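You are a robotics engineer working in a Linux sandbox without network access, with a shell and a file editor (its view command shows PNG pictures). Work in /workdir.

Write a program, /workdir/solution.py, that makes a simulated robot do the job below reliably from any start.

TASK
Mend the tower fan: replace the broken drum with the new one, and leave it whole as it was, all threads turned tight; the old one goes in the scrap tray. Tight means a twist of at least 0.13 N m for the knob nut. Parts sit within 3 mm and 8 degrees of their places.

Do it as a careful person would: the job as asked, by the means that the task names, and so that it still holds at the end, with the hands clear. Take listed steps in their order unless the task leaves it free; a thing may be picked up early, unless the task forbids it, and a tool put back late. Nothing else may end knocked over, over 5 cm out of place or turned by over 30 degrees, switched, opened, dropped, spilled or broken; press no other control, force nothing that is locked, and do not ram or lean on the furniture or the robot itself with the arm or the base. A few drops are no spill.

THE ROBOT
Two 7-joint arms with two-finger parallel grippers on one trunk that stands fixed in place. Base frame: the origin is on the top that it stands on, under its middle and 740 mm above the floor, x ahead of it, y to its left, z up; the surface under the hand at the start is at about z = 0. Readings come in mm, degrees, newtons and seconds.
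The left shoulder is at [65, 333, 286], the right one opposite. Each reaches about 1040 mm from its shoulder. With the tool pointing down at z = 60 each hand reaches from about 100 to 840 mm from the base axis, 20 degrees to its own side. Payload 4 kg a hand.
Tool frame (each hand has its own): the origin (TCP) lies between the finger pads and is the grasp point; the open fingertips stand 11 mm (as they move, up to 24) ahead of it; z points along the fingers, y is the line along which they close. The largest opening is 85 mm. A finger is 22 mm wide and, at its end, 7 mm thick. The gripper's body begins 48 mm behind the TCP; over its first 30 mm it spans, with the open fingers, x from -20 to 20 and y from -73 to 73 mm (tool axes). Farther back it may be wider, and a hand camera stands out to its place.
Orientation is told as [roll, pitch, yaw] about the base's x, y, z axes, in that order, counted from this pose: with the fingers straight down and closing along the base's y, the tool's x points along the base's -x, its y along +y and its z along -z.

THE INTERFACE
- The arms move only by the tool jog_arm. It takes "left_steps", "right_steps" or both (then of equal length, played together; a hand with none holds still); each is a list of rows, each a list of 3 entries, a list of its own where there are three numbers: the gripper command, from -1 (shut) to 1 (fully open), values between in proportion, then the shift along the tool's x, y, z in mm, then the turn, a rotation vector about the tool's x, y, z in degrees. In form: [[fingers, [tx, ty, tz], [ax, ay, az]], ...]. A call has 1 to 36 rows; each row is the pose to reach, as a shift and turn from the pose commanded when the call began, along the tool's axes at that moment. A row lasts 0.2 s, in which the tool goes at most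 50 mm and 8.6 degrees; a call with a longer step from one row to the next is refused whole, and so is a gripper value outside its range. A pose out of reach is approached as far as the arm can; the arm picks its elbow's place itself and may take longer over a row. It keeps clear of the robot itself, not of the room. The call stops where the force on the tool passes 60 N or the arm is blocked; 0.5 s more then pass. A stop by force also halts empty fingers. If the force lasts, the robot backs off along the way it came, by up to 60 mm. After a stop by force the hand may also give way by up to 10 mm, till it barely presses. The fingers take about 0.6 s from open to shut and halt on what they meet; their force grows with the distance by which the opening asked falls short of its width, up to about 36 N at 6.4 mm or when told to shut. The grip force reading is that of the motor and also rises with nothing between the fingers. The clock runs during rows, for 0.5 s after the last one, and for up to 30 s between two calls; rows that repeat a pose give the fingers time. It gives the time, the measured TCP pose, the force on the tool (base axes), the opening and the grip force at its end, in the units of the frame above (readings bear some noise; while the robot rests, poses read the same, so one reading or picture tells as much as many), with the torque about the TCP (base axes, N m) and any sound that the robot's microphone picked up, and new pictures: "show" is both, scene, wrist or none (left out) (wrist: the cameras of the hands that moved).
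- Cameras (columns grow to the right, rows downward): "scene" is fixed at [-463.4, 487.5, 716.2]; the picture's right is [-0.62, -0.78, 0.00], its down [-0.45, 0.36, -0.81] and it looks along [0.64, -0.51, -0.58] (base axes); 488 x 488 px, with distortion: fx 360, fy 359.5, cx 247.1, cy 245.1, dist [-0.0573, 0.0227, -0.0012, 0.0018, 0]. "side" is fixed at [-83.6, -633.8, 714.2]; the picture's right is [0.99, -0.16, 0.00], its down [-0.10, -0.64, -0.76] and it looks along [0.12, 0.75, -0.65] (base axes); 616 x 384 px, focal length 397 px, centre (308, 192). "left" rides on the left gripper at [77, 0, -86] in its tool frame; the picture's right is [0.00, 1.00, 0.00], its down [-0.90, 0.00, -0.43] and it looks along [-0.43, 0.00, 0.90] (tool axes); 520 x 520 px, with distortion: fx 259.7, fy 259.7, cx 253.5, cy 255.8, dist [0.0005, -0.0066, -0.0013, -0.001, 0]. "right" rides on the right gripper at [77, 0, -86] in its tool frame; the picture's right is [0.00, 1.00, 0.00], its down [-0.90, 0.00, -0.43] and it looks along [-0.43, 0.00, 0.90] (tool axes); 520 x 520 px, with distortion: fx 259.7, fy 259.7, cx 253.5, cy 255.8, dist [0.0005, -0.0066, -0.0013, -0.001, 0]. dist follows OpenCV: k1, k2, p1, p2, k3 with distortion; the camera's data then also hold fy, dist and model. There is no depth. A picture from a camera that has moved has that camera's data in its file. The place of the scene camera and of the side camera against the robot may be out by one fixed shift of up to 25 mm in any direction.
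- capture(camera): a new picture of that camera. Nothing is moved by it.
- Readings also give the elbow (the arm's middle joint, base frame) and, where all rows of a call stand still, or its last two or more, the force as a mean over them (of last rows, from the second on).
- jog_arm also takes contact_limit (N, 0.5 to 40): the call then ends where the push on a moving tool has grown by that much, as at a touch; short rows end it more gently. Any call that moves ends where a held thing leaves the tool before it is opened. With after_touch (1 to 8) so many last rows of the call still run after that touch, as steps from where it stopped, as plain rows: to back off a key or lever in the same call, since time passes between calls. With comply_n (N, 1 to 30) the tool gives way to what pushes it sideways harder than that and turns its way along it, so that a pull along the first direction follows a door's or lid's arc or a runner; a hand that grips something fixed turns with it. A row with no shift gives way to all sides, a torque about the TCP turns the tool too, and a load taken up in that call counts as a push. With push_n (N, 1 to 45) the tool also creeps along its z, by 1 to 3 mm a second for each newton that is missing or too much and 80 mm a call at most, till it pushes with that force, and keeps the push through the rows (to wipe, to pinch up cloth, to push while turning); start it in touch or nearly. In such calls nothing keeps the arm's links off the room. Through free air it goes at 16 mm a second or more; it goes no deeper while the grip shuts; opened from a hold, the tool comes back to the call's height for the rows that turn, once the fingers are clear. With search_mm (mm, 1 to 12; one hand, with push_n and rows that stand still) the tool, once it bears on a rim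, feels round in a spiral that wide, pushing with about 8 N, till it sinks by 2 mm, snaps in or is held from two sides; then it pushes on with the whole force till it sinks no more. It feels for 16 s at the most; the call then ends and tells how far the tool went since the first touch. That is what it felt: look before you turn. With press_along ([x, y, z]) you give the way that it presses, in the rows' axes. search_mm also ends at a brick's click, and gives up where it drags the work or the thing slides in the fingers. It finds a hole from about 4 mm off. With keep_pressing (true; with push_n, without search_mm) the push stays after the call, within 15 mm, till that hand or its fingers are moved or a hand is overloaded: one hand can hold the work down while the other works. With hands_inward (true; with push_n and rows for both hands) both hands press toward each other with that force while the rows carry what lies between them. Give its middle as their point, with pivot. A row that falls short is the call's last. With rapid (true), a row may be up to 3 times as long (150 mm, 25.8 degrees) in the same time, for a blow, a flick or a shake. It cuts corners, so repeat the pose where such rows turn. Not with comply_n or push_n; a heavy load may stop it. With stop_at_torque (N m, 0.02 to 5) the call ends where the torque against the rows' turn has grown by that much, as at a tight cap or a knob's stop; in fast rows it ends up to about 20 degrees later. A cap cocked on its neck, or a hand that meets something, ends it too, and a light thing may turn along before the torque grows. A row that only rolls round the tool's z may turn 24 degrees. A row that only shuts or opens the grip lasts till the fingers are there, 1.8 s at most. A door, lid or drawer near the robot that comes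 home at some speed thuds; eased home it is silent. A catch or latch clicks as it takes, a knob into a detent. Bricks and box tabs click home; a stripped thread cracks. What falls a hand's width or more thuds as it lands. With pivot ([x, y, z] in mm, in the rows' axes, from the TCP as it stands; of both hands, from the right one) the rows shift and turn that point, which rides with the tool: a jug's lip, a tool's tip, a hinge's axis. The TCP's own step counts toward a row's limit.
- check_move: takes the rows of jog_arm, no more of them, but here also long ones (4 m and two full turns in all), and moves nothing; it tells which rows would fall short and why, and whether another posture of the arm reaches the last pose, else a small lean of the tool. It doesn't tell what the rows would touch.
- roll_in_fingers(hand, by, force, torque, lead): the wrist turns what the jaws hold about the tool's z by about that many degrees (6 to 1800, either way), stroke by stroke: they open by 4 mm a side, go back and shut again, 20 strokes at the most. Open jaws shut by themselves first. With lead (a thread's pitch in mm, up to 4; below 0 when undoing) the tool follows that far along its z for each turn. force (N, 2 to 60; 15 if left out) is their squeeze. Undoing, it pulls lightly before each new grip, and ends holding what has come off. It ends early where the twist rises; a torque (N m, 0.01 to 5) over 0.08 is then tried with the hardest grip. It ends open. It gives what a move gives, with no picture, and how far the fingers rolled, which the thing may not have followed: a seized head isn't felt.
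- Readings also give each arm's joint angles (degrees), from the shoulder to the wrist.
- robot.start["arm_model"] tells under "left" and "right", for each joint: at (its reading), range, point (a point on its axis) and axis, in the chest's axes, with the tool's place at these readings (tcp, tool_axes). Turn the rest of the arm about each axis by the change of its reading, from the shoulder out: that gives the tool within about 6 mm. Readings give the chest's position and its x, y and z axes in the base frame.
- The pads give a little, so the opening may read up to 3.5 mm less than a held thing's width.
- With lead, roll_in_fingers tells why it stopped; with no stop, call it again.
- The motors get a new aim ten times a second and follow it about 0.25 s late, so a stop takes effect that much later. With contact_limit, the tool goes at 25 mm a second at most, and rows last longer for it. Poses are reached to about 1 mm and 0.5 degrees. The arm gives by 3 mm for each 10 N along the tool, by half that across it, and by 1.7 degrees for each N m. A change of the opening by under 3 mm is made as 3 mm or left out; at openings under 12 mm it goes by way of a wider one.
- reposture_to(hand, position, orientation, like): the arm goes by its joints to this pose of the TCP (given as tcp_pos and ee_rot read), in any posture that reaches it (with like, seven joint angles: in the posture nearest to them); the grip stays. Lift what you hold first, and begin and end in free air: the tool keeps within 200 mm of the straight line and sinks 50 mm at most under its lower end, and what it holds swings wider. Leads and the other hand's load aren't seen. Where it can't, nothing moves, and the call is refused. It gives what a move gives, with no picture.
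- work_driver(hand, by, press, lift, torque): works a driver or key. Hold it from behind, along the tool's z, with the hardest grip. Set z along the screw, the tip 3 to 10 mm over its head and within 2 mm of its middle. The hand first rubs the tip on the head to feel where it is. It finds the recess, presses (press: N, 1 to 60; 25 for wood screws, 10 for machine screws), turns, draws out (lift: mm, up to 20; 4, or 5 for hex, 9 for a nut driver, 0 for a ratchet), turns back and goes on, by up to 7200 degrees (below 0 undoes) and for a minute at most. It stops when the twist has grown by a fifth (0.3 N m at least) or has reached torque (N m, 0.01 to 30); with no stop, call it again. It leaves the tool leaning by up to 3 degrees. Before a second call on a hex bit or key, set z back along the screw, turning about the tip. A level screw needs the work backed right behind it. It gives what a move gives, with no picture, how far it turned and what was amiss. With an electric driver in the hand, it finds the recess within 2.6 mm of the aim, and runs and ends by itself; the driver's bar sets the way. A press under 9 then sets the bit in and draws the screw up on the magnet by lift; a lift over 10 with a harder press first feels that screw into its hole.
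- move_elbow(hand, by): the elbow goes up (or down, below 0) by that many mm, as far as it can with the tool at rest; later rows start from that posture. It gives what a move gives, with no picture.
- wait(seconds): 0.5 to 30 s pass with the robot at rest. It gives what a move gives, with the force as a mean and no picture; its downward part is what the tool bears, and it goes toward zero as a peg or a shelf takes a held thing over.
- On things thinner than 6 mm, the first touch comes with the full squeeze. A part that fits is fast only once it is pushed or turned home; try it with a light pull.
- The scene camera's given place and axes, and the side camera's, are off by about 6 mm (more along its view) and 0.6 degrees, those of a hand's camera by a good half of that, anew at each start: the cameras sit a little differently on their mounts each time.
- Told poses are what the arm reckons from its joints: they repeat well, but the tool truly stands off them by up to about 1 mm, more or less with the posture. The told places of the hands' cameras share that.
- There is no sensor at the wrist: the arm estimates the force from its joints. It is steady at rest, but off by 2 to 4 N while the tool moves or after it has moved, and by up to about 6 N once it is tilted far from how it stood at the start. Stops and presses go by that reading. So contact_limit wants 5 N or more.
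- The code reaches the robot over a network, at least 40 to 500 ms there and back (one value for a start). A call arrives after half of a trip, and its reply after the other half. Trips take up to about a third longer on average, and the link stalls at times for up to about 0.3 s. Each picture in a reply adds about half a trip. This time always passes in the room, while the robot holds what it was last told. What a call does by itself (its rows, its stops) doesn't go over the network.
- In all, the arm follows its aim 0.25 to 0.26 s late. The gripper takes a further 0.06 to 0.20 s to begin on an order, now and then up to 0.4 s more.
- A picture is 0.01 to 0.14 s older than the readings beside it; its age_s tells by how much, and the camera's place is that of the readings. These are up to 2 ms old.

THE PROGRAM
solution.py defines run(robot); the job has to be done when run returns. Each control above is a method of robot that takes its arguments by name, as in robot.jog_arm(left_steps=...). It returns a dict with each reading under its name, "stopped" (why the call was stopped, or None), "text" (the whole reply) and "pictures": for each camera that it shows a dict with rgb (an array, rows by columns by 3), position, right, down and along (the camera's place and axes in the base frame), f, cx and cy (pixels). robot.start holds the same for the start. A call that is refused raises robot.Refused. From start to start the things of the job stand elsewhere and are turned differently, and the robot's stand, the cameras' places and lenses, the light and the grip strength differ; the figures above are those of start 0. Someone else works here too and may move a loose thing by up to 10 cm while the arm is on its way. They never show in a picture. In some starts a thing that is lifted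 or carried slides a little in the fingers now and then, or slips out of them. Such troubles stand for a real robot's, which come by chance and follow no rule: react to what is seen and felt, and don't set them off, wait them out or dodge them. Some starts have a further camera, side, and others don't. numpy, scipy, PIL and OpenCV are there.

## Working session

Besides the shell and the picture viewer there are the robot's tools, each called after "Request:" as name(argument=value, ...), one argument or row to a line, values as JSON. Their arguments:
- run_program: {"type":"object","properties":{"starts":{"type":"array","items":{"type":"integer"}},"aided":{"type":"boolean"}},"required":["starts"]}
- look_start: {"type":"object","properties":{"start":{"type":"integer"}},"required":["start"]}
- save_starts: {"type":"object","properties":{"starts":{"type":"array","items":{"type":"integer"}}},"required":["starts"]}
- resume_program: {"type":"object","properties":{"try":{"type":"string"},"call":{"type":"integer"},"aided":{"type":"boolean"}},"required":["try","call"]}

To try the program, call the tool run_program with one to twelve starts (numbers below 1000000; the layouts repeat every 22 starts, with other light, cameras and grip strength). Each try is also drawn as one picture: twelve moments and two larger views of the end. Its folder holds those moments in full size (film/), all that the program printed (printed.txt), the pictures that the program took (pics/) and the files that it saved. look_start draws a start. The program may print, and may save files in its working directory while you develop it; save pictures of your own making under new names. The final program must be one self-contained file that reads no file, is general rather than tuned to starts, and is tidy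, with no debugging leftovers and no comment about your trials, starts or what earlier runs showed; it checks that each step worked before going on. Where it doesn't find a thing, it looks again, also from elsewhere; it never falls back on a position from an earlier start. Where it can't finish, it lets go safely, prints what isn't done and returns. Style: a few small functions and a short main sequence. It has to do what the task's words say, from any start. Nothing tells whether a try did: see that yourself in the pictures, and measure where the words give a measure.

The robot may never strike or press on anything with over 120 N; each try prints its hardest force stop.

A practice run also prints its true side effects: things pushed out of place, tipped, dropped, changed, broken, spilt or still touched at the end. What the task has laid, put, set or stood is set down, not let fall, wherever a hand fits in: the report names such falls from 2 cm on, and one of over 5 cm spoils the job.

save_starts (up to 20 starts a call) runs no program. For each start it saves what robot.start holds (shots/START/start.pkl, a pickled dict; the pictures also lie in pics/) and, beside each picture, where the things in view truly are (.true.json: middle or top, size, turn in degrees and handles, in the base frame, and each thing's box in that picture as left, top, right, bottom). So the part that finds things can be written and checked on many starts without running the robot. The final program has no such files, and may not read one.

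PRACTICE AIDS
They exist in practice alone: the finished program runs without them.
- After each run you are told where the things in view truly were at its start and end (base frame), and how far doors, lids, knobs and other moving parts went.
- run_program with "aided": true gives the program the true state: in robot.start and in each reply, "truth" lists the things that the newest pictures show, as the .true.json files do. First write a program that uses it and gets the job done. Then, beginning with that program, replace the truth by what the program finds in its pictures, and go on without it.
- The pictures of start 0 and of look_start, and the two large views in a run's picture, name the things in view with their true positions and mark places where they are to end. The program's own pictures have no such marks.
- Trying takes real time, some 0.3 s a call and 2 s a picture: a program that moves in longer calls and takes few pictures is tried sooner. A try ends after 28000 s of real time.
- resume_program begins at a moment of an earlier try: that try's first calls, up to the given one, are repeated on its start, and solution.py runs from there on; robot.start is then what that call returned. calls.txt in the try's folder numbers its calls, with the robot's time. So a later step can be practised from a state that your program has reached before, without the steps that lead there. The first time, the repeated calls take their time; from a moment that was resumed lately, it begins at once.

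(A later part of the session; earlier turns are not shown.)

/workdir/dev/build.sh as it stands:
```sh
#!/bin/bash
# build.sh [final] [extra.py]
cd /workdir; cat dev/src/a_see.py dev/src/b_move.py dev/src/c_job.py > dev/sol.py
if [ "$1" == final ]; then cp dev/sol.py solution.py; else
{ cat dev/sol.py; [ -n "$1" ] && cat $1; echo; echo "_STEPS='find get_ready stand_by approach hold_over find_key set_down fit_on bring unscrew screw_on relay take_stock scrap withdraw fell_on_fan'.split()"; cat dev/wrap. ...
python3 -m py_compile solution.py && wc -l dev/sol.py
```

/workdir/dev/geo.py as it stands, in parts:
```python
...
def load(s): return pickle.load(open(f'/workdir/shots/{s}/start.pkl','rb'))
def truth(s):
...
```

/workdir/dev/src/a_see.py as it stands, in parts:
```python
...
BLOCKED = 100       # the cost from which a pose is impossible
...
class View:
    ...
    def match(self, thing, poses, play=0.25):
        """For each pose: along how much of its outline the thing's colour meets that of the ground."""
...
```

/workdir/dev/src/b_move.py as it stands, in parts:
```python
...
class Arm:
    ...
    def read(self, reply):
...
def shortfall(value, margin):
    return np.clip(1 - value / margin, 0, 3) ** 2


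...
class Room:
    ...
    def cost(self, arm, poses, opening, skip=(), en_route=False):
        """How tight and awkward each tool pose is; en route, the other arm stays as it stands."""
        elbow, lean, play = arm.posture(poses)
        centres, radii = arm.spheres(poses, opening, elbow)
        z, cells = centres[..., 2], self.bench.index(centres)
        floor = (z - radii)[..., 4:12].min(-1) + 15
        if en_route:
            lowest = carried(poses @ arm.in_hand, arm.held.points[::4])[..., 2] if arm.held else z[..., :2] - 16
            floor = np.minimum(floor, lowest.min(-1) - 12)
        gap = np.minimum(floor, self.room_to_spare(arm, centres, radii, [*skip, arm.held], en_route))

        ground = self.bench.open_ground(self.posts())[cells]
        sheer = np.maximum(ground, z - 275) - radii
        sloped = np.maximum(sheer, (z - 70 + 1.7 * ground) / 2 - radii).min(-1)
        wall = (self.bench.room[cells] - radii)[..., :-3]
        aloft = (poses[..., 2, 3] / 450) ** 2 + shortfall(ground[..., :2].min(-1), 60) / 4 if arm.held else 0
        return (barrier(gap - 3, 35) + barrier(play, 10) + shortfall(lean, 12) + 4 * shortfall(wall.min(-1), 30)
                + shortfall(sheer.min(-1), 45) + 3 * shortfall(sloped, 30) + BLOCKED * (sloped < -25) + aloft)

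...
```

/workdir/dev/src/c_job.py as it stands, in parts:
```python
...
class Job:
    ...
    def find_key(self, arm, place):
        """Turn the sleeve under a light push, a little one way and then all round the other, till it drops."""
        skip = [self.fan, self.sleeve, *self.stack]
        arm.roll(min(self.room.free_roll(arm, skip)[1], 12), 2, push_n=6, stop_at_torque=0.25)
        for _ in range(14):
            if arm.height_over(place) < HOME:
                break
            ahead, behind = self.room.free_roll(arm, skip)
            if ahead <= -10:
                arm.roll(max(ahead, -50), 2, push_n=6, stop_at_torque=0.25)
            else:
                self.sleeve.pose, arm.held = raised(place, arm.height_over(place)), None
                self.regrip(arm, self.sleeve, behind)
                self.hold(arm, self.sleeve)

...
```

```bash
cd /workdir && for s in 4 14 16 17 28 33 35 38; do echo "== $s $(grep -E '= plan' fake/$s/log.txt | head -2 | grep -o 'cost [^ ]*' | tr '\n' ' ') $(grep '= sight new' fake/$s/log.txt | tail -1 | cut -c12-90) $(grep '= sight fan' fake/$s/log.txt | tail -1 | cut -c22-70) $(grep '= sight scrap' fake/$s/log.txt | tail -1 | cut -c32-70)"; done; grep -E "= route|= plan|TROUB|CHECK" fake/30/log.txt | sed -n 4,12p | cut -c1-200;  grep -E "= route|= plan|TROUB|CHECK" fake/42/log.txt | tail -4| cut -c1-200; grep -E "= route|= plan|TROUB|CHECK" fake/15/log.txt | sed -n 5,12p | cut -c1-200
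```

```text
== 4 cost inf cost inf  = sight new drum True [393.1, -365.7, 20.8] y117.6 t90.0  cpu 0.1 n True [217.0, -194.0, 0.0] y40.9 t0.0  cpu 0.9 ue [263.4, -377.7, 0.0] y125.0 t0.0  cp
== 14 cost inf cost inf  = sight new drum True [188.6, -282.6, 20.8] y11.3 t90.0  cpu 0.1 n True [218.5, -178.8, 0.0] y25.1 t0.0  cpu 0.6 ue [147.7, -604.3, 0.0] y119.0 t0.0  cp
== 16 cost inf cost inf  = sight new drum True [188.4, 194.3, 20.8] y33.0 t90.0  cpu 0.1 n True [214.2, 75.8, 0.0] y73.9 t0.0  cpu 0.6 ue [206.5, -118.5, 0.0] y133.0 t0.0  cp
== 17 cost inf cost 122.9  = sight new drum True [178.8, 146.8, 20.8] y104.6 t90.0  cpu 0.1 n True [226.1, 70.8, 0.0] y83.9 t0.0  cpu 0.5 ue [112.9, -157.9, 0.0] y119.0 t0.0  cp
== 28 cost inf cost inf  = sight new drum True [-118.2, -195.4, 20.8] y127.0 t90.0  cpu 0.1 n True [142.6, -32.0, 0.0] y24.1 t0.0  cpu 0.6 ue [157.3, 151.1, 0.0] y101.1 t0.0  cpu
== 33 cost inf cost 122.5  = sight new drum True [-2.1, -136.1, 20.8] y13.4 t90.0  cpu 0.1  True [87.2, -93.1, 0.0] y60.0 t0.0  cpu 0.6 ue [395.1, -452.8, 0.0] y164.0 t0.0  cp
== 35 cost inf cost inf  = sight new drum True [243.9, -333.9, 20.8] y170.1 t90.0  cpu 0.1 n True [321.4, -245.9, 0.0] y62.0 t0.0  cpu 0.7 ue [261.4, -515.1, 0.0] y38.0 t0.0  cpu
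== 38 cost inf cost 116.7  = sight new drum True [163.9, 144.8, 20.8] y93.0 t90.0  cpu 0.1 n True [214.2, 75.8, 0.0] y73.9 t0.0  cpu 0.6 ue [206.5, -118.5, 0.0] y133.0 t0.0  cp
   8.3 #13 = route right 4 rows to [83.0, 405.0, 320.0, 77.0, 0.0] cost [0.0, 0.0] z [299, 320] cpu 0.5
   9.8 #16 = plan new drum cost 12.1 right [11.6, -0.0, 58.9] y180.0 t75.0 cpu 0.4
   9.8 #16 = plan new drum cost inf None None cpu 0.1
   9.8 #16 = route left 7 rows to [40.0, 540.0, 390.0, 135.0, 0.0] cost [0.0, 0.0, 0.0] z [366, 377, 390] cpu 0.5
  11.9 #18 = route right 11 rows to [84.0, 455.0, 100.0, 10.0, -15.0] cost [0.0, 0.0, 0.0, 106.0] z [291, 248, 185, 100] cpu 0.5
  11.9 #18 = route right 10 rows to [84.0, 455.0, 100.0, 10.0, -15.0] cost [0.0, 0.0, 0.0, 106.0] z [298, 233, 167, 100] cpu 0.6
  11.9 #19 = route right 11 rows to [84.0, 455.0, 100.0, 10.0, -15.0] cost [0.0, 0.0, 0.0, 106.0] z [279, 218, 157, 100] cpu 0.5
  11.9 #19 = route right 10 rows to [84.0, 455.0, 100.0, 10.0, -15.0] cost [0.0, 0.0, 0.0, 106.0] z [301, 245, 172, 100] cpu 0.5
  11.9 #19 ! TROUBLE in approach the right hand finds no way
  19.4 #20 = plan new drum cost 12.3 right [11.6, -0.0, 58.9] y180.0 t75.0 cpu 0.6
  19.4 #20 = route right 23 rows to [-50.0, 450.0, 390.0, 135.0, 0.0] cost [0.0, 0.0, 0.0, 0.0, 0.0, 0.0, 0.0, 0.0] z [333, 352, 371, 390, 390, 386, 385, 390] cpu 0.5
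  25.4 #24 = route left 28 rows to [-75.0, 402.0, 92.0, -11.0, -30.0] cost [0.0, 0.0, 0.0, 0.0, 0.0, 0.0, 0.0, 0.0, 0.0, 0.1] z [388, 382, 365, 340, 315, 290, 255, 200, 146, 92] cpu 0.5
  39.9 #36 = route left 19 rows to [-79.0, 389.0, 111.0, -111.0, 60.0] cost [0.1, 0.0, 0.1, 0.1, 0.1, 0.1, 0.4] z [85, 97, 108, 120, 132, 143, 111] cpu 0.5
   8.1 #18 = plan new drum cost 6.3 right [11.6, -0.0, 58.9] y180.0 t75.0 cpu 0.4
   8.1 #18 = plan new drum cost 6.0 right [10.4, 0.0, 61.8] y0.0 t60.0 cpu 0.7
   8.1 #18 = route right 10 rows to [93.0, 492.0, 100.0, 48.0, -15.0] cost [0.0, 0.0, 0.0, 0.0] z [272, 215, 156, 100] cpu 0.5
  18.3 #28 = route right 29 rows to [39.0, 485.0, 108.0, -29.0, 75.0] cost [0.2, 0.1, 0.1, 0.2, 0.2, 0.3, 0.6, 0.6, 0.2, 0.9] z [102, 132, 161, 191, 221, 250, 243, 236, 209, 108] cpu 0.6
  18.3 #28 = route right 26 rows to [39.0, 485.0, 108.0, -29.0, 75.0] cost [0.9, 0.1, 0.2, 0.3, 0.6, 1.0, 0.7, 0.2, 0.9] z [114, 162, 209, 257, 304, 305, 288, 211, 108] cpu 0.5
  18.3 #29 = route right 27 rows to [39.0, 485.0, 108.0, -29.0, 75.0] cost [0.1, 0.3, 0.5, 0.6, 0.6, 1.3, 0.7, 0.5, 0.9] z [169, 256, 313, 309, 305, 301, 297, 211, 108] cpu 0.5
  18.3 #29 = route right 29 rows to [39.0, 485.0, 108.0, -29.0, 75.0] cost [0.1, 0.3, 0.3, 0.3, 0.3, 1.1, 1.7, 0.9, 0.3, 0.9] z [149, 238, 246, 254, 263, 271, 279, 284, 196, 108] cpu 0.6
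  18.3 #29 ! TROUBLE in hold_over the right hand finds no way
```

```bash
cd /workdir && dev/build.sh && time dev/fk 0 1 2 3 4 5 6 7 8 9 10 11 | cut -c1-250
```

```text
1179 dev/sol.py
0 OK t437 cpu32 lifts 9 {'play': (12, '#0'), 'fall': (25, '#89')} 
1 OK t443 cpu33 lifts 9 {'play': (20, '#0'), 'fall': (25, '#111')} 
2 OK t444 cpu32 lifts 9 {} 
3 OK t470 cpu34 lifts 9 {'leaflet': (-3, '#165'), 'play': (25, '#151')} 
4 OK t457 cpu34 lifts 9 {'fall': (25, '#188')} 
5 OK t469 cpu37 lifts 9 {'fall': (25, '#232')} 
6 OK t441 cpu38 lifts 8 {'edge': (-39, '#0'), 'play': (15, '#2')} 
7 OK t517 cpu37 lifts 9 {'fall': (25, '#207')} 
8 OK t542 cpu31 lifts 8 {'fall': (25, '#232')} 
9 OK t405 cpu28 lifts 8 {} 
10 OK t462 cpu39 lifts 10 {'fall': (25, '#206')} 
11 OK t468 cpu35 lifts 9 {'leaflet': (8, '#163')} 
real	3m27.420s
user	6m40.836s
sys	0m5.811s
```

```bash
cd /workdir && awk '{n=substr($2,2)+0; if(n>=155&&n<=170)print}' fake/3/log.txt | cut -c1-230 | grep -v "fit \|capture"; python3 - <<'EOF'
import sys; sys.path.insert(0,'dev'); import geo
for n,t in geo.truth(3).items(): print(n,t.get('centre'),t.get('size'),t.get('yaw'))
EOF
```

```text
 241.3 #156    jog_ r 17  ([-363.6, 154.7, 208.6], [9.0, -7.0, -101.0]) -> [224.6, 150.0, 155.0] [0.0, -0.0, -160.0] F [0, 0, 0] Tz 0.0 w 65.6 q [0, 35, 0, 0, 0, 0, -51]  ['']
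 241.3 #157 = sight broken drum True [224.8, 150.0, 0.0] y-30.0 t0.0  cpu 0.1
 243.2 #158    jog_ r 6 {'contact_limit': 8} ([0.2, 0.1, 25.0], [0.0, 0.0, 0.0]) -> [224.8, 150.0, 130.0] [0.0, -0.0, -160.0] F [0, 0, 0] Tz 0.0 w 65.6 q [0, 37, 0, 0, 0, 0, -51]  ['']
 245.7 #159    jog_ r 9 {'contact_limit': 8} ([0.0, 0.0, 41.0], [0.0, 0.0, 0.0]) -> [224.8, 150.0, 89.0] [0.0, -0.0, -160.0] F [0, 0, 0] Tz 0.0 w 65.6 q [0, 40, 0, 0, 0, 0, -51]  ['']
 246.6 #160    jog_ r 1  ([0.0, 0.0, 4.0], [0.0, -0.0, 0.0]) -> [224.8, 150.0, 85.0] [0.0, -0.0, -160.0] F [0, 0, 0] Tz 0.0 w 65.6 q [0, 41, 0, 0, 0, 0, -51]  ['']
 247.5 #162    jog_ r 1  ([0.0, 0.0, 0.0], [0.0, 0.0, 0.0]) -> [224.8, 150.0, 85.0] [0.0, -0.0, -160.0] F [0, 0, 0] Tz 0.0 w 41.1 q [0, 41, 0, 0, 0, 0, -51]  ['']
 247.5 #163 = hold broken drum [225.4, 150.2, -0.0] y-30.0 t0.0 inhand [0.6, 0.0, 85.0] y50.0 t0.0  cpu 0.2
 249.0 #164    jog_ r 4  ([-0.0, -0.0, -50.0], [0.0, 0.0, -0.0]) -> [224.8, 150.0, 135.0] [0.0, -0.0, -160.0] F [0, 0, 0] Tz 0.0 w 41.1 q [0, 36, 0, 0, 0, 0, -51]  ['']
 249.0 #164 > hold_over right in_tray
 249.0 #164 = route right 23 rows to [-11.0, 310.0, 139.0, -48.0, 0.0] cost [2.4, 1.3, 0.6, 0.7, 0.6, 0.4, 0.2, 1.2] z [175, 235, 295, 288, 274, 259, 207, 139] cpu 0.6
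 252.1 #166    jog_ r 12  ([-96.3, 289.3, -148.2], [4.0, -23.0, 20.0]) -> [233.2, -154.8, 283.1] [0.0, -23.2, -180.0] F [0, 0, 0] Tz 0.0 w 41.1 q [0, 8, 0, 0, 0, 0, -45]  ['']
 255.0 #168    jog_ r 11  ([177.0, 234.3, 81.0], [12.0, 21.0, 58.0]) -> [364.3, -389.0, 139.0] [-0.0, 0.0, 121.1] F [0, 0, 0] Tz 0.0 w 41.1 q [0, 15, 0, 0, 0, 0, -48]  ['']
 255.0 #169 = watch_slide broken drum [364.6, -389.5, 54.0] y-108.9 t0.0 inhand [0.6, 0.0, 85.0] y50.0 t0.0  cpu 0.1
 255.0 #169 = sight scrap tray True [362.9, -389.9, 0.0] y171.0 t0.0  cpu 0.0
 255.0 #169 > set_down right 
 255.9 #170    jog_ r 1  ([-0.5, 1.5, 15.0], [0.0, 0.0, 0.0]) -> [362.7, -389.4, 124.0] [-0.0, 0.0, 121.0] F [0, 0, 0] Tz 0.0 w 41.1 q [0, 17, 0, 0, 0, 0, -48]  ['']
tower fan foot [233.0, -200.0, 74.0] [96.0, 96.0, 148.0] -23.0
drum [49.0, -152.0, 45.0] [42.0, 42.0, 90.0] 145.0
louvre sleeve [233.0, -200.0, 75.0] [58.0, 58.0, 106.0] -23.0
top plate [233.0, -200.0, 131.0] [58.0, 58.0, 14.0] -23.0
knob nut [233.0, -200.0, 147.0] [32.0, 32.0, 17.0] -23.0
broken drum [233.0, -200.0, 76.0] [42.0, 42.0, 90.0] -23.0
scrap tray [363.0, -390.0, 14.0] [150.0, 120.0, 28.0] 171.0
tower fan leaflet [395.0, -86.0, 133.0] [420.0, 193.0, 265.0] -49.0
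```

```bash
cd /workdir && python3 - <<'EOF'
p='dev/src/b_move.py'; s=open(p).read()
s=s.replace("+ shortfall(sheer.min(-1), 45) + 3 * shortfall(sloped, 30) + BLOCKED * (sloped < -25) + aloft)","+ (3 if en_route else 1) * shortfall(sheer.min(-1), 45) + 3 * shortfall(sloped, 30)\n                + BLOCKED * (sloped < -25) + aloft)")
open(p,'w').write(s)
EOF
dev/build.sh && time dev/fk $(seq 0 21) | sed "s/'fall': (25, '#[0-9]*'),* *//" | cut -c1-250
```

```text
1180 dev/sol.py
0 OK t437 cpu42 lifts 9 {'play': (12, '#0'), } 
1 OK t451 cpu43 lifts 9 {'play': (20, '#0'), } 
2 OK t444 cpu41 lifts 9 {} 
3 OK t472 cpu40 lifts 9 {'leaflet': (9, '#155'), 'play': (25, '#151'), } 
4 OK t456 cpu37 lifts 9 {} 
5 OK t469 cpu40 lifts 9 {} 
6 OK t441 cpu41 lifts 8 {'edge': (-39, '#0'), 'play': (15, '#2')} 
7 OK t518 cpu44 lifts 9 {} 
8 OK t542 cpu45 lifts 8 {} 
9 OK t405 cpu38 lifts 8 {} 
10 OK t463 cpu48 lifts 10 {} 
11 OK t469 cpu39 lifts 9 {'leaflet': (8, '#163')} 
12 OK t486 cpu43 lifts 9 {'play': (24, '#173')} 
13 OK t445 cpu44 lifts 9 {} 
14 OK t449 cpu40 lifts 9 {'edge': (-29, '#6'), } 
15 OK t441 cpu39 lifts 9 {'play': (20, '#0')} 
16 OK t409 cpu33 lifts 8 {'play': (21, '#0')} 
17 OK t454 cpu41 lifts 9 {'play': (11, '#0'), } 
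18 OK t502 cpu45 lifts 9 {} 
19 OK t416 cpu40 lifts 8 {} 
20 OK t561 cpu44 lifts 9 {} 
21 OK t526 cpu41 lifts 9 {} 
real	7m41.160s
user	14m51.690s
sys	0m8.152s
```

Request:
run_program(
  starts=[66,67,68,69,70,71,72,73,74,75,76,77],
  aided=true,
)

```text
start 66: the program ran to its end; ended at 589 s after 330 calls; force stops 0; side effects: none; picture: runs/023_start66/film.png
truly, at the start (base frame, mm): tower fan foot middle [159.0, 67.0, 74.0], turned -62.0 degrees; drum middle [112.0, 232.0, 45.0], turned -49.0 degrees; louvre sleeve middle [159.0, 67.0, 75.0], turned -62.0 degrees; top plate middle [159.0, 67.0, 131.0], turned -62.0 degrees; knob nut middle [159.0, 67.0, 147.0], turned -62.0 degrees; broken drum middle [159.0, 67.0, 76.0], turned -62.0 degrees; scrap tray top [31.0, -187.0, 4.0], turned -79.0 degrees; tower fan leaflet middle [393.0, 262.0, 133.0], turned -74.0 degrees; blower drum carton middle [450.0, -320.0, 55.0], turned -88.0 degrees
truly, at the end (base frame, mm): tower fan foot middle [155.0, 70.0, 74.0], turned -72.0 degrees; drum middle [155.0, 70.0, 76.0], turned -71.0 degrees; louvre sleeve middle [155.0, 71.0, 75.0], turned -72.0 degrees; top plate middle [156.0, 71.0, 131.0], turned -28.0 degrees; knob nut middle [155.0, 70.0, 147.0], turned -81.0 degrees; broken drum middle [32.0, -182.0, 49.0], turned -171.0 degrees; scrap tray top [31.0, -187.0, 4.0], turned -79.0 degrees; tower fan leaflet middle [393.0, 262.0, 133.0], turned -74.0 degrees; blower drum carton middle [450.0, -320.0, 55.0], turned -88.0 degrees; scrap tray middle [31.0, -187.0, 14.0], turned -79.0 degrees

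start 67: the program ran to its end; ended at 671 s after 338 calls; force stops 0; side effects: none; picture: runs/023_start67/film.png
truly, at the start (base frame, mm): tower fan foot middle [254.0, 89.0, 74.0], turned -174.0 degrees; drum middle [217.0, -101.0, 45.0], turned -71.0 degrees; louvre sleeve middle [254.0, 89.0, 75.0], turned -174.0 degrees; top plate middle [254.0, 89.0, 131.0], turned -174.0 degrees; knob nut middle [254.0, 89.0, 147.0], turned -174.0 degrees; broken drum middle [254.0, 89.0, 76.0], turned -174.0 degrees; scrap tray top [74.0, -174.0, 4.0], turned -70.0 degrees; tower fan leaflet middle [487.0, 24.0, 133.0], turned -84.0 degrees
truly, at the end (base frame, mm): tower fan foot middle [253.0, 90.0, 74.0], turned -159.0 degrees; drum middle [253.0, 90.0, 76.0], turned -60.0 degrees; louvre sleeve middle [253.0, 90.0, 75.0], turned -159.0 degrees; top plate middle [253.0, 89.0, 131.0], turned -159.0 degrees; knob nut middle [253.0, 90.0, 147.0], turned -159.0 degrees; broken drum middle [75.0, -177.0, 49.0], turned 90.0 degrees; scrap tray top [74.0, -174.0, 4.0], turned -70.0 degrees; tower fan leaflet middle [487.0, 24.0, 133.0], turned -84.0 degrees; scrap tray middle [74.0, -174.0, 14.0], turned -70.0 degrees
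Trouble: the knob nut isn't between the fingers

start 68: the program ran to its end; ended at 637 s after 356 calls; force stops 0; side effects: none; picture: runs/023_start68/film.png
truly, at the start (base frame, mm): tower fan foot middle [63.0, 147.0, 74.0], turned 117.0 degrees; drum middle [235.0, 224.0, 45.0], turned 117.0 degrees; louvre sleeve middle [63.0, 147.0, 75.0], turned 117.0 degrees; top plate middle [63.0, 147.0, 131.0], turned 117.0 degrees; knob nut middle [63.0, 147.0, 147.0], turned 117.0 degrees; broken drum middle [63.0, 147.0, 76.0], turned 117.0 degrees; scrap tray top [186.0, 528.0, 4.0], turned 79.0 degrees; scrap tray middle [186.0, 528.0, 14.0], turned 79.0 degrees
truly, at the end (base frame, mm): tower fan foot middle [61.0, 147.0, 74.0], turned 106.0 degrees; drum middle [60.0, 147.0, 76.0], turned 123.0 degrees; louvre sleeve middle [61.0, 147.0, 75.0], turned 104.0 degrees; top plate middle [62.0, 147.0, 131.0], turned 105.0 degrees; knob nut middle [61.0, 147.0, 147.0], turned 118.0 degrees; broken drum middle [187.0, 531.0, 49.0], turned 126.0 degrees; scrap tray top [186.0, 528.0, 4.0], turned 79.0 degrees; blower drum carton middle [-250.0, 670.0, 55.0], turned 92.0 degrees

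start 69: the program ran to its end; ended at 725 s after 367 calls; force stops 0; side effects: none; picture: runs/023_start69/film.png
truly, at the start (base frame, mm): tower fan foot middle [233.0, -200.0, 74.0], turned -23.0 degrees; drum middle [49.0, -152.0, 45.0], turned 145.0 degrees; louvre sleeve middle [233.0, -200.0, 75.0], turned -23.0 degrees; top plate middle [233.0, -200.0, 131.0], turned -23.0 degrees; knob nut middle [233.0, -200.0, 147.0], turned -23.0 degrees; broken drum middle [233.0, -200.0, 76.0], turned -23.0 degrees; scrap tray top [363.0, -390.0, 4.0], turned 171.0 degrees; tower fan leaflet middle [395.0, -86.0, 133.0], turned -49.0 degrees; blower drum carton middle [721.0, -297.0, 55.0], turned -43.0 degrees; scrap tray middle [363.0, -390.0, 14.0], turned 171.0 degrees
truly, at the end (base frame, mm): tower fan foot middle [237.0, -201.0, 74.0], turned -26.0 degrees; drum middle [238.0, -201.0, 76.0], turned 159.0 degrees; louvre sleeve middle [237.0, -201.0, 75.0], turned -25.0 degrees; top plate middle [237.0, -201.0, 131.0], turned 31.0 degrees; knob nut middle [237.0, -201.0, 147.0], turned -26.0 degrees; broken drum middle [363.0, -389.0, 49.0], turned 171.0 degrees; scrap tray top [363.0, -390.0, 4.0], turned 171.0 degrees; tower fan leaflet middle [395.0, -86.0, 133.0], turned -49.0 degrees

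start 70: the program ran to its end; ended at 656 s after 342 calls; force stops 0; side effects: none; picture: runs/023_start70/film.png
truly, at the start (base frame, mm): tower fan foot middle [215.0, -194.0, 74.0], turned -139.0 degrees; drum middle [330.0, -258.0, 45.0], turned 101.0 degrees; louvre sleeve middle [215.0, -194.0, 75.0], turned -139.0 degrees; top plate middle [215.0, -194.0, 131.0], turned -139.0 degrees; knob nut middle [215.0, -194.0, 147.0], turned -139.0 degrees; broken drum middle [215.0, -194.0, 76.0], turned -139.0 degrees; scrap tray top [262.0, -379.0, 4.0], turned -55.0 degrees; tower fan leaflet middle [368.0, -13.0, 133.0], turned -43.0 degrees; scrap tray middle [262.0, -379.0, 14.0], turned -55.0 degrees
truly, at the end (base frame, mm): tower fan foot middle [216.0, -197.0, 74.0], turned -136.0 degrees; drum middle [216.0, -197.0, 76.0], turned 95.0 degrees; louvre sleeve middle [216.0, -196.0, 75.0], turned -136.0 degrees; top plate middle [216.0, -197.0, 131.0], turned -104.0 degrees; knob nut middle [216.0, -197.0, 147.0], turned -148.0 degrees; broken drum middle [262.0, -379.0, 49.0], turned -109.0 degrees; scrap tray top [262.0, -379.0, 4.0], turned -55.0 degrees; tower fan leaflet middle [368.0, -13.0, 133.0], turned -43.0 degrees; scrap tray middle [262.0, -379.0, 14.0], turned -55.0 degrees

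start 71: the program ran to its end; ended at 561 s after 298 calls; force stops 0; side effects: none; picture: runs/023_start71/film.png
truly, at the start (base frame, mm): tower fan foot middle [201.0, 175.0, 74.0], turned -93.0 degrees; drum middle [201.0, 30.0, 45.0], turned 112.0 degrees; louvre sleeve middle [201.0, 175.0, 75.0], turned -93.0 degrees; top plate middle [201.0, 175.0, 131.0], turned -93.0 degrees; knob nut middle [201.0, 175.0, 147.0], turned -93.0 degrees; broken drum middle [201.0, 175.0, 76.0], turned -93.0 degrees; scrap tray top [154.0, -174.0, 4.0], turned -104.0 degrees; tower fan leaflet middle [432.0, 186.0, 133.0], turned -71.0 degrees; scrap tray middle [154.0, -174.0, 14.0], turned -104.0 degrees
truly, at the end (base frame, mm): tower fan foot middle [201.0, 174.0, 74.0], turned -92.0 degrees; drum middle [202.0, 174.0, 76.0], turned 121.0 degrees; louvre sleeve middle [202.0, 174.0, 75.0], turned -92.0 degrees; top plate middle [202.0, 174.0, 131.0], turned -93.0 degrees; knob nut middle [201.0, 174.0, 147.0], turned -102.0 degrees; broken drum middle [152.0, -175.0, 49.0], turned -94.0 degrees; scrap tray top [154.0, -174.0, 4.0], turned -104.0 degrees; scrap tray middle [154.0, -174.0, 14.0], turned -104.0 degrees; blower drum carton middle [500.0, -320.0, 55.0], turned -88.0 degrees; tower fan leaflet middle [432.0, 186.0, 133.0], turned -71.0 degrees

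start 72: the program ran to its end; ended at 630 s after 334 calls; force stops 0; side effects: none; picture: runs/023_start72/film.png
truly, at the start (base frame, mm): tower fan foot middle [141.0, -31.0, 74.0], turned 114.0 degrees; drum middle [11.0, -160.0, 45.0], turned 74.0 degrees; louvre sleeve middle [141.0, -31.0, 75.0], turned 114.0 degrees; top plate middle [141.0, -31.0, 131.0], turned 114.0 degrees; knob nut middle [141.0, -31.0, 147.0], turned 114.0 degrees; broken drum middle [141.0, -31.0, 76.0], turned 114.0 degrees; scrap tray top [157.0, 151.0, 4.0], turned 101.0 degrees; scrap tray middle [157.0, 151.0, 14.0], turned 101.0 degrees
truly, at the end (base frame, mm): tower fan foot middle [143.0, -31.0, 74.0], turned 105.0 degrees; drum middle [142.0, -31.0, 76.0], turned 78.0 degrees; louvre sleeve middle [142.0, -31.0, 75.0], turned 105.0 degrees; top plate middle [143.0, -31.0, 131.0], turned 104.0 degrees; knob nut middle [143.0, -31.0, 147.0], turned 104.0 degrees; broken drum middle [174.0, 130.0, 49.0], turned 61.0 degrees; scrap tray top [157.0, 151.0, 4.0], turned 101.0 degrees; tower fan leaflet middle [-244.0, -139.0, 133.0], turned 85.0 degrees; scrap tray middle [157.0, 151.0, 14.0], turned 101.0 degrees
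Trouble: the left hand finds no way

start 73: the program ran to its end; ended at 863 s after 426 calls; force stops 0; side effects: none; picture: runs/023_start73/film.png
truly, at the start (base frame, mm): tower fan foot middle [119.0, -187.0, 74.0], turned -62.0 degrees; drum middle [215.0, -336.0, 45.0], turned 79.0 degrees; louvre sleeve middle [119.0, -187.0, 75.0], turned -62.0 degrees; top plate middle [119.0, -187.0, 131.0], turned -62.0 degrees; knob nut middle [119.0, -187.0, 147.0], turned -62.0 degrees; scrap tray top [169.0, -607.0, 4.0], turned -91.0 degrees; tower fan leaflet middle [450.0, -350.0, 133.0], turned -84.0 degrees; blower drum carton middle [500.0, -720.0, 55.0], turned -88.0 degrees
truly, at the end (base frame, mm): tower fan foot middle [120.0, -188.0, 74.0], turned -70.0 degrees; drum middle [119.0, -189.0, 76.0], turned 69.0 degrees; louvre sleeve middle [119.0, -189.0, 75.0], turned -69.0 degrees; top plate middle [120.0, -189.0, 131.0], turned -71.0 degrees; knob nut middle [120.0, -188.0, 147.0], turned 141.0 degrees; broken drum middle [171.0, -605.0, 49.0], turned 179.0 degrees; scrap tray top [169.0, -607.0, 4.0], turned -91.0 degrees; scrap tray middle [169.0, -607.0, 14.0], turned -91.0 degrees; blower drum carton middle [500.0, -720.0, 55.0], turned -88.0 degrees; tower fan leaflet middle [450.0, -350.0, 133.0], turned -84.0 degrees

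start 74: the program ran to its end; ended at 726 s after 389 calls; force stops 0; side effects: none; picture: runs/023_start74/film.png
truly, at the start (base frame, mm): tower fan foot middle [20.0, 174.0, 74.0], turned -26.0 degrees; drum middle [183.0, 160.0, 45.0], turned 169.0 degrees; louvre sleeve middle [20.0, 174.0, 75.0], turned -26.0 degrees; top plate middle [20.0, 174.0, 131.0], turned -26.0 degrees; knob nut middle [20.0, 174.0, 147.0], turned -26.0 degrees; broken drum middle [20.0, 174.0, 76.0], turned -26.0 degrees; scrap tray top [206.0, -147.0, 4.0], turned -76.0 degrees; tower fan leaflet middle [440.0, 207.0, 133.0], turned -109.0 degrees; scrap tray middle [206.0, -147.0, 14.0], turned -76.0 degrees
truly, at the end (base frame, mm): tower fan foot middle [18.0, 172.0, 74.0], turned -18.0 degrees; drum middle [19.0, 173.0, 76.0], turned -170.0 degrees; louvre sleeve middle [19.0, 172.0, 75.0], turned -18.0 degrees; top plate middle [19.0, 172.0, 131.0], turned -19.0 degrees; knob nut middle [18.0, 172.0, 147.0], turned 168.0 degrees; broken drum middle [218.0, -143.0, 49.0], turned -67.0 degrees; scrap tray top [206.0, -147.0, 4.0], turned -76.0 degrees; scrap tray middle [206.0, -147.0, 14.0], turned -76.0 degrees; blower drum carton middle [500.0, -320.0, 55.0], turned -88.0 degrees

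start 75: the program ran to its end; ended at 625 s after 312 calls; force stops 0; side effects: none; picture: runs/023_start75/film.png
truly, at the start (base frame, mm): tower fan foot middle [145.0, 55.0, 74.0], turned 73.0 degrees; drum middle [147.0, 165.0, 45.0], turned -61.0 degrees; louvre sleeve middle [145.0, 55.0, 75.0], turned 73.0 degrees; top plate middle [145.0, 55.0, 131.0], turned 73.0 degrees; knob nut middle [145.0, 55.0, 147.0], turned 73.0 degrees; broken drum middle [145.0, 55.0, 76.0], turned 73.0 degrees; scrap tray top [0.0, 172.0, 4.0], turned -87.0 degrees
truly, at the end (base frame, mm): tower fan foot middle [142.0, 53.0, 74.0], turned 78.0 degrees; drum middle [143.0, 54.0, 76.0], turned -63.0 degrees; louvre sleeve middle [142.0, 52.0, 75.0], turned 77.0 degrees; top plate middle [142.0, 53.0, 131.0], turned 79.0 degrees; knob nut middle [142.0, 53.0, 147.0], turned -20.0 degrees; broken drum middle [1.0, 171.0, 49.0], turned 123.0 degrees; scrap tray top [0.0, 172.0, 4.0], turned -87.0 degrees; scrap tray middle [0.0, 172.0, 14.0], turned -87.0 degrees

start 76: the program ran to its end; ended at 681 s after 347 calls; force stops 0; side effects: none; picture: runs/023_start76/film.png
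truly, at the start (base frame, mm): tower fan foot middle [192.0, -202.0, 74.0], turned -36.0 degrees; drum middle [227.0, -377.0, 45.0], turned 25.0 degrees; louvre sleeve middle [192.0, -202.0, 75.0], turned -36.0 degrees; top plate middle [192.0, -202.0, 131.0], turned -36.0 degrees; knob nut middle [192.0, -202.0, 147.0], turned -36.0 degrees; broken drum middle [192.0, -202.0, 76.0], turned -36.0 degrees; scrap tray top [33.0, -544.0, 4.0], turned -112.0 degrees; tower fan leaflet middle [510.0, -263.0, 133.0], turned -93.0 degrees; blower drum carton middle [500.0, -720.0, 55.0], turned -88.0 degrees
truly, at the end (base frame, mm): tower fan foot middle [194.0, -203.0, 74.0], turned -44.0 degrees; drum middle [194.0, -203.0, 76.0], turned 41.0 degrees; louvre sleeve middle [194.0, -203.0, 75.0], turned -43.0 degrees; top plate middle [194.0, -203.0, 131.0], turned -42.0 degrees; knob nut middle [194.0, -203.0, 147.0], turned -37.0 degrees; broken drum middle [34.0, -544.0, 49.0], turned -132.0 degrees; scrap tray top [33.0, -544.0, 4.0], turned -112.0 degrees; blower drum carton middle [500.0, -720.0, 55.0], turned -88.0 degrees; scrap tray middle [33.0, -544.0, 14.0], turned -112.0 degrees; tower fan leaflet middle [510.0, -263.0, 133.0], turned -93.0 degrees

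start 77: the program ran to its end; ended at 675 s after 326 calls; force stops 0; side effects: none; picture: runs/023_start77/film.png
truly, at the start (base frame, mm): tower fan foot middle [86.0, -91.0, 74.0], turned -30.0 degrees; drum middle [186.0, -181.0, 45.0], turned 158.0 degrees; louvre sleeve middle [86.0, -91.0, 75.0], turned -30.0 degrees; top plate middle [86.0, -91.0, 131.0], turned -30.0 degrees; knob nut middle [86.0, -91.0, 147.0], turned -30.0 degrees; broken drum middle [86.0, -91.0, 76.0], turned -30.0 degrees; scrap tray top [395.0, -453.0, 4.0], turned -16.0 degrees; tower fan leaflet middle [230.0, 29.0, 133.0], turned -45.0 degrees; scrap tray middle [395.0, -453.0, 14.0], turned -16.0 degrees
truly, at the end (base frame, mm): tower fan foot middle [89.0, -89.0, 74.0], turned -28.0 degrees; drum middle [89.0, -89.0, 76.0], turned 150.0 degrees; louvre sleeve middle [90.0, -88.0, 75.0], turned -29.0 degrees; top plate middle [90.0, -88.0, 131.0], turned -31.0 degrees; knob nut middle [89.0, -89.0, 147.0], turned -79.0 degrees; broken drum middle [394.0, -454.0, 49.0], turned -6.0 degrees; scrap tray top [395.0, -453.0, 4.0], turned -16.0 degrees; scrap tray middle [395.0, -453.0, 14.0], turned -16.0 degrees; tower fan leaflet middle [230.0, 29.0, 133.0], turned -45.0 degrees; blower drum carton middle [721.0, -297.0, 55.0], turned -43.0 degrees
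```

```bash
cd /workdir && cat > dev/t17.py <<'EOF'
import sys,glob,json,re
for d in sorted(glob.glob('runs/%s_start*'%sys.argv[1])):
    steps={}
    for l in open(d+'/log.txt'):
        m=re.match(r'\s*[\d.]+ #(\d+) > (unscrew|bring .*|screw_on|scrap|find_key|fit_on)',l)
        if m: steps[int(m[1])]=m[2]
    last=None; out=[]
    for f in sorted(glob.glob(d+'/truth_*.json')):
        n=int(f[-8:-5]); t={x['name']:x for x in json.load(open(f))}.get('tower fan foot')
        if not t: continue
        if last and (abs((t['yaw']-last[1]['yaw']+180)%360-180)>=3 or max(abs(a-b) for a,b in zip(t['centre'],last[1]['centre']))>=3):
            out.append('%s #%d-%d %+d (%d,%d)'%([v for k,v in sorted(steps.items()) if k<n][-1][:14],last[0],n,(t['yaw']-last[1]['yaw']+180)%360-180,t['centre'][0]-last[1]['centre'][0],t['centre'][1]-last[1]['centre'][1]))
        last=(n,t)
    print(d[-7:],out)
EOF
python3 dev/t17.py 023; grep -h "= holds\|= comes_off" runs/023_start*/log.txt | cut -c8-50 | tr '\n' ';' | sed 's/  */ /g;s/cpu[ 0-9.]*//g'; grep -n -B7 "TROUBLE" runs/023_start67/log.txt | cut -c1-220; grep -B8 "TROUBLE" runs/023_start72/log.txt | cut -c1-260
```

```text
start66 ['unscrew #28-80 +4 (0,3)', 'fit_on #242-324 -14 (-4,0)']
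start67 ['unscrew #31-83 +10 (0,-1)', 'fit_on #262-330 +5 (-1,2)']
start68 ['fit_on #261-348 -10 (-1,0)']
start69 ['fit_on #275-362 -4 (4,-1)']
start70 []
start71 ['unscrew #29-81 +3 (1,0)']
start72 ['unscrew #38-90 +8 (1,0)', 'fit_on #267-329 -17 (1,0)']
start73 ['fit_on #294-421 -8 (2,-2)']
start74 ['unscrew #32-127 +8 (0,1)', 'fit_on #264-380 +0 (-2,-3)']
start75 ['unscrew #29-81 +8 (0,-1)', 'fit_on #221-306 -3 (-3,-1)']
start76 ['fit_on #275-340 -9 (2,0)']
start77 ['unscrew #33-86 +3 (1,1)']
#82 = comes_off True undone 2160 ;#301 = holds False undone -18 ;#311 = holds False undone -47 ;#321 = holds True undone -74 ;#85 = comes_off True undone 2160 ;#289 = holds False undone 1214 ;#311 = holds False undone 413 ;#327 = holds True undone -16 ;#91 = comes_off True undone 2160 ;#281 = holds False undone 1560 ;#291 = holds False undone 1359 ;#313 = holds False undone 545 ;#335 = holds False undone -29 ;#345 = holds True undone -47 ;#104 = comes_off True undone 2160 ;#339 = holds False undone -15 ;#349 = holds False undone -36 ;#359 = holds True undone -56 ;#93 = comes_off True undone 2160 ;#274 = holds False undone 1697 ;#308 = holds False undone 268 ;#324 = holds False undone -4 ;#334 = holds True undone -36 ;#83 = comes_off True undone 2160 ;#290 = holds True undone -38 ;#92 = comes_off True undone 2160 ;#326 = holds True undone -50 ;#130 = comes_off True undone 2160 ;#388 = holds False undone -10 ;#398 = holds False undone -52 ;#408 = holds False undone -71 ;#418 = holds True undone -92 ;#129 = comes_off True undone 2160 ;#357 = holds False undone -27 ;#367 = holds False undone -47 ;#377 = holds True undone -64 ;#83 = comes_off True undone 2160 ;#273 = holds False undone -19 ;#283 = holds False undone -37 ;#293 = holds False undone -55 ;#303 = holds True undone -87 ;#92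 = comes_off True undone 2160 ;#297 = holds False undone 1404 ;#337 = holds True undone -42 ;#88 = comes_off True undone 2160 ;#274 = holds False undone 1193 ;#308 = holds False undone -23 ;#318 = holds True undone -47 ;410- 455.6 #243 = sight knob nut True [124.7, 123.5, 0.0] y0.0 t0.0 TRUE [125.0, 125.0] z0.0 y-138.0 t0 cpu 0.1
411- 457.8 #244    jog_ r 5 {'contact_limit': 8} ([-0.4, -0.3, 24.6], [-0.0, 0.0, -0.0]) -> [124.4, 124.1, 72.6] [-0.1, -0.1, 19.8] F [0.4, 0.8, 2.6] Tz 0.24 w 55.1 q [74, 38, -12, 102, 11, 41, 108]  
412- 460.3 #245    jog_ r 9 {'contact_limit': 8} ([-0.0, -0.2, 41.0], [-0.0, 0.0, -0.0]) -> [124.4, 122.9, 31.2] [0.2, 0.1, 20.3] F [0.6, -0.4, 4.7] Tz 0.26 w 55.1 q [75, 42, -10, 104, 11, 35, 108]  
413- 461.1 #246    jog_ r 1  ([-0.2, 0.1, 3.9], [0.0, -0.0, 0.0]) -> [124.8, 124.0, 27.2] [0.3, 0.1, 20.3] F [0.9, -0.5, 2.8] Tz 0.2 w 55.1 q [75, 43, -10, 104, 12, 34, 108]  
414- 461.1 #247    capture right
415- 461.1 #247    fit [('knob nut', '[130.7, 126.9, -7.5] y0.0 t0.0', 0.47)] 
416- 462.8 #248    jog_ r 3  ([0.1, -0.0, -70.1], [0.0, -0.0, 0.0]) -> [125.0, 123.6, 97.5] [0.2, 0.1, 19.8] F [1.2, 0.0, 0.9] Tz 0.26 w 55.1 q [73, 36, -13, 101, 10, 45, 109]  
417: 462.8 #248 ! TROUBLE in approach the knob nut isn't between the fingers
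 239.2 #111    CHECK left hand would fall short: row 3 (row 3: the arm would meet the other arm; short by 11.0 mm and 1.0 degrees; another posture of the arm reaches the last pose)
 239.2 #111 = route left 9 rows to [-83.0, 509.0, 75.0, 115.0, -0.0] cost [0.2, 0.1, 2.4] z [210, 127, 75] cpu 1.2
 239.2 #112    CHECK left hand would fall short: row 3 (row 3: the arm would meet the other arm; short by 21.0 mm and 3.0 degrees; another posture of the arm reaches the last pose)
 245.9 #113    move l 0 {'by': 250}  -> [140.0, -31.3, 193.2] [-0.3, 0.0, -146.0] F [-1.2, 0.6, 2.6] Tz 0.02 w 58.1 q [80, 16, 4, 110, -2, 54, -110]  ['left hand out of reach, approached as far as the arm can: row 1']
 245.9 #113 = route left 9 rows to [-83.0, 509.0, 75.0, 115.0, -0.0] cost [0.2, 0.1, 2.4] z [221, 133, 75] cpu 0.9
 245.9 #114    CHECK left hand would fall short: row 3 (row 3: the arm would meet the other arm; short by 10.0 mm and 1.0 degrees; another posture of the arm reaches the last pose)
 245.9 #114 = route left 8 rows to [-83.0, 509.0, 75.0, 115.0, -0.0] cost [0.3, 0.1, 2.4] z [227, 142, 75] cpu 0.9
 245.9 #115    CHECK left hand would fall short: row 3 (row 3: the arm would meet the other arm; short by 11.0 mm and 1.0 degrees; another posture of the arm reaches the last pose)
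 245.9 #115 ! TROUBLE in hold_over the left hand finds no way
```

```bash
cd /workdir && f(){ awk -v a=$2 -v b=$3 '{n=substr($2,2)+0; if(n>=a&&n<=b)print}' runs/023_start$1/log.txt | grep -E "jog_|holds" | sed -E 's/.*#([0-9]+) +jog_ . ([0-9]+) (\{[^}]*\})? *\((\[[^]]*\]), \[[^,]*,[^,]*,([^]]*)\]\) -> \[[^,]*,[^,]*,([^]]*)\] \[[^,]*,[^,]*,([^]]*)\] F \[[^,]*,[^,]*,([^]]*)\] Tz ([^ ]*) w ([^ ]*) q \[[^]]*\] *(STOP)?.*/#\1 n\2 \3 turn\5 z\6 yaw\7 Fz\8 T \9/; s/stop_at_torque/sat/; s/ cpu.*//' ; }; for a in "72 312 329" "67 313 330" "66 290 322"; do echo == $a; f $a; done
```

```text
== 72 312 329
#312 n1  turn 0.0 z 167.8 yaw -52.5 Fz 2.8 T 0.09
#313 n24  turn -300.0 z 170.0 yaw -113.0 Fz 1.4 T 0.01
#314 n1  turn 0.0 z 166.5 yaw -113.3 Fz 1.6 T 0.03
#315 n1  turn 0.0 z 166.1 yaw -113.4 Fz 0.6 T 0.1
#316 n15 {'push_n': 9, 'sat': 0.3} turn 187.0 z 165.4 yaw 60.2 Fz 7.5 T -0.05
#317 n1  turn -0.0 z 165.7 yaw 60.3 Fz -4.2 T -0.07
#318 n1  turn 0.0 z 165.6 yaw 60.3 Fz 1.0 T -0.07
#319 n15  turn -187.0 z 168.1 yaw -112.6 Fz 0.4 T -0.01
#320 n1  turn -0.0 z 165.8 yaw -112.7 Fz 1.1 T 0.05
#321 n1  turn 0.0 z 165.9 yaw -112.7 Fz 1.4 T 0.05
#322 n27 {'push_n': 26, 'sat': 0.3} turn 160.0 z 165.4 yaw 173.1 Fz 3.1 T 0.02
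#323 n1 {'push_n': 26} turn 4.0 z 165.4 yaw 169.8 Fz 17.0 T 0.5
#324 n1 {'push_n': 26} turn 4.0 z 165.3 yaw 165.8 Fz 23.9 T 0.41
#325 n1 {'push_n': 26} turn 4.0 z 164.9 yaw 162.1 Fz 25.0 T 0.49
#326 n1 {'push_n': 26} turn 4.0 z 164.6 yaw 158.0 Fz 24.1 T 0.53
 621.4 #326 = holds True undone -50
#327 n1  turn 0.0 z 164.5 yaw 158.1 Fz 0.7 T 0.05
#328 n3  turn 0.0 z 224.9 yaw 157.1 Fz 1.3 T 0.04
== 67 313 330
#313 n1  turn 0.0 z 166.6 yaw -170.3 Fz 0.6 T 0.03
#314 n16  turn -201.0 z 168.9 yaw 30.3 Fz 1.4 T 0.07
#315 n1  turn 0.0 z 166.5 yaw 30.1 Fz 3.0 T 0.08
#316 n1  turn 0.0 z 166.6 yaw 30.1 Fz 3.0 T 0.09
#317 n24 {'push_n': 9, 'sat': 0.3} turn 300.0 z 165.7 yaw 90.1 Fz 10.1 T 0.12
#318 n1  turn 0.0 z 168.1 yaw 90.2 Fz -0.3 T 0.01
#319 n1  turn 0.0 z 167.2 yaw 90.2 Fz 1.6 T 0.24
#320 n24  turn -300.0 z 167.2 yaw 30.5 Fz 1.2 T 0.21
#321 n1  turn -0.0 z 166.2 yaw 30.2 Fz 1.6 T 0.18
#322 n1  turn 0.0 z 166.3 yaw 30.3 Fz 2.0 T 0.18
#323 n27 {'push_n': 26, 'sat': 0.3} turn 160.0 z 162.1 yaw -83.3 Fz 1.9 T 0.2
#324 n1 {'push_n': 26} turn 4.0 z 162.3 yaw -86.9 Fz 14.9 T 0.18
#325 n1 {'push_n': 26} turn 4.0 z 162.1 yaw -90.8 Fz 22.6 T 0.42
#326 n1 {'push_n': 26} turn 4.0 z 162.0 yaw -94.6 Fz 23.1 T 0.45
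#327 n1 {'push_n': 26} turn 4.0 z 162.0 yaw -98.2 Fz 25.2 T 0.58
 650.3 #327 = holds True undone -16
#328 n1  turn 0.0 z 161.9 yaw -98.4 Fz 1.6 T 0.2
#329 n3  turn 0.0 z 220.5 yaw -99.3 Fz 0.3 T 0.15
== 66 290 322
#290 n1  turn 0.0 z 166.1 yaw 41.8 Fz 1.8 T -0.17
#291 n19 {'push_n': 9, 'sat': 0.3} turn 242.0 z 164.7 yaw 160.6 Fz 9.3 T -0.05
#292 n1  turn -0.0 z 165.6 yaw 160.0 Fz -2.0 T -0.09
#293 n1  turn 0.0 z 167.0 yaw 160.5 Fz 1.0 T -0.23
#294 n19  turn -241.0 z 167.0 yaw 41.1 Fz 0.3 T -0.07
#295 n1  turn 0.0 z 166.1 yaw 41.2 Fz 0.2 T -0.11
#296 n1  turn 0.0 z 166.0 yaw 41.1 Fz 0.0 T -0.12
#297 n27 {'push_n': 26, 'sat': 0.3} turn 160.0 z 162.2 yaw -1.7 Fz 2.4 T -0.12
#298 n1 {'push_n': 26} turn 4.0 z 161.8 yaw -5.5 Fz 14.9 T -0.08
#299 n1 {'push_n': 26} turn 4.0 z 161.8 yaw -9.3 Fz 23.6 T 0.17
#300 n1 {'push_n': 26} turn 4.0 z 161.8 yaw -13.0 Fz 25.9 T 0.26
#301 n1 {'push_n': 26} turn 4.0 z 161.8 yaw -16.8 Fz 25.2 T 0.28
 556.5 #301 = holds False undone -18
#302 n1  turn -0.0 z 166.9 yaw -17.8 Fz 0.1 T -0.08
#303 n1  turn 0.0 z 166.5 yaw -17.8 Fz 0.3 T -0.05
#304 n5  turn -58.0 z 166.8 yaw 40.5 Fz 0.5 T -0.16
#305 n1  turn -0.0 z 165.2 yaw 40.3 Fz 1.0 T -0.11
#306 n1  turn 0.0 z 165.5 yaw 40.7 Fz 1.6 T -0.12
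#307 n27 {'push_n': 26, 'sat': 0.3} turn 160.0 z 162.3 yaw 28.2 Fz 2.1 T 0.0
#308 n1 {'push_n': 26} turn 4.0 z 162.2 yaw 24.5 Fz 15.0 T 0.16
#309 n1 {'push_n': 26} turn 4.0 z 162.2 yaw 20.9 Fz 23.6 T 0.32
#310 n1 {'push_n': 26} turn 4.0 z 162.2 yaw 16.9 Fz 26.8 T 0.3
#311 n1 {'push_n': 26} turn 4.0 z 162.2 yaw 13.1 Fz 26.2 T 0.25
 568.4 #311 = holds False undone -47
#312 n1  turn -0.0 z 164.1 yaw 12.1 Fz -5.6 T -0.17
#313 n1  turn 0.0 z 164.7 yaw 12.1 Fz -0.6 T -0.13
#314 n3  turn -28.0 z 166.8 yaw 40.3 Fz 0.5 T -0.08
#315 n1  turn 0.0 z 164.9 yaw 40.3 Fz 1.2 T -0.05
#316 n1  turn 0.0 z 165.1 yaw 40.3 Fz 1.2 T -0.06
#317 n27 {'push_n': 26, 'sat': 0.3} turn 160.0 z 162.0 yaw 28.9 Fz 0.3 T -0.01
#318 n1 {'push_n': 26} turn 4.0 z 161.9 yaw 25.8 Fz 14.3 T 0.29
#319 n1 {'push_n': 26} turn 4.0 z 161.9 yaw 22.1 Fz 22.6 T 0.39
#320 n1 {'push_n': 26} turn 4.0 z 161.9 yaw 18.2 Fz 26.3 T 0.51
#321 n1 {'push_n': 26} turn 4.0 z 161.8 yaw 14.1 Fz 25.9 T 0.42
 578.2 #321 = holds True undone -74
#322 n1  turn 0.0 z 161.9 yaw 14.2 Fz 0.5 T -0.13
```

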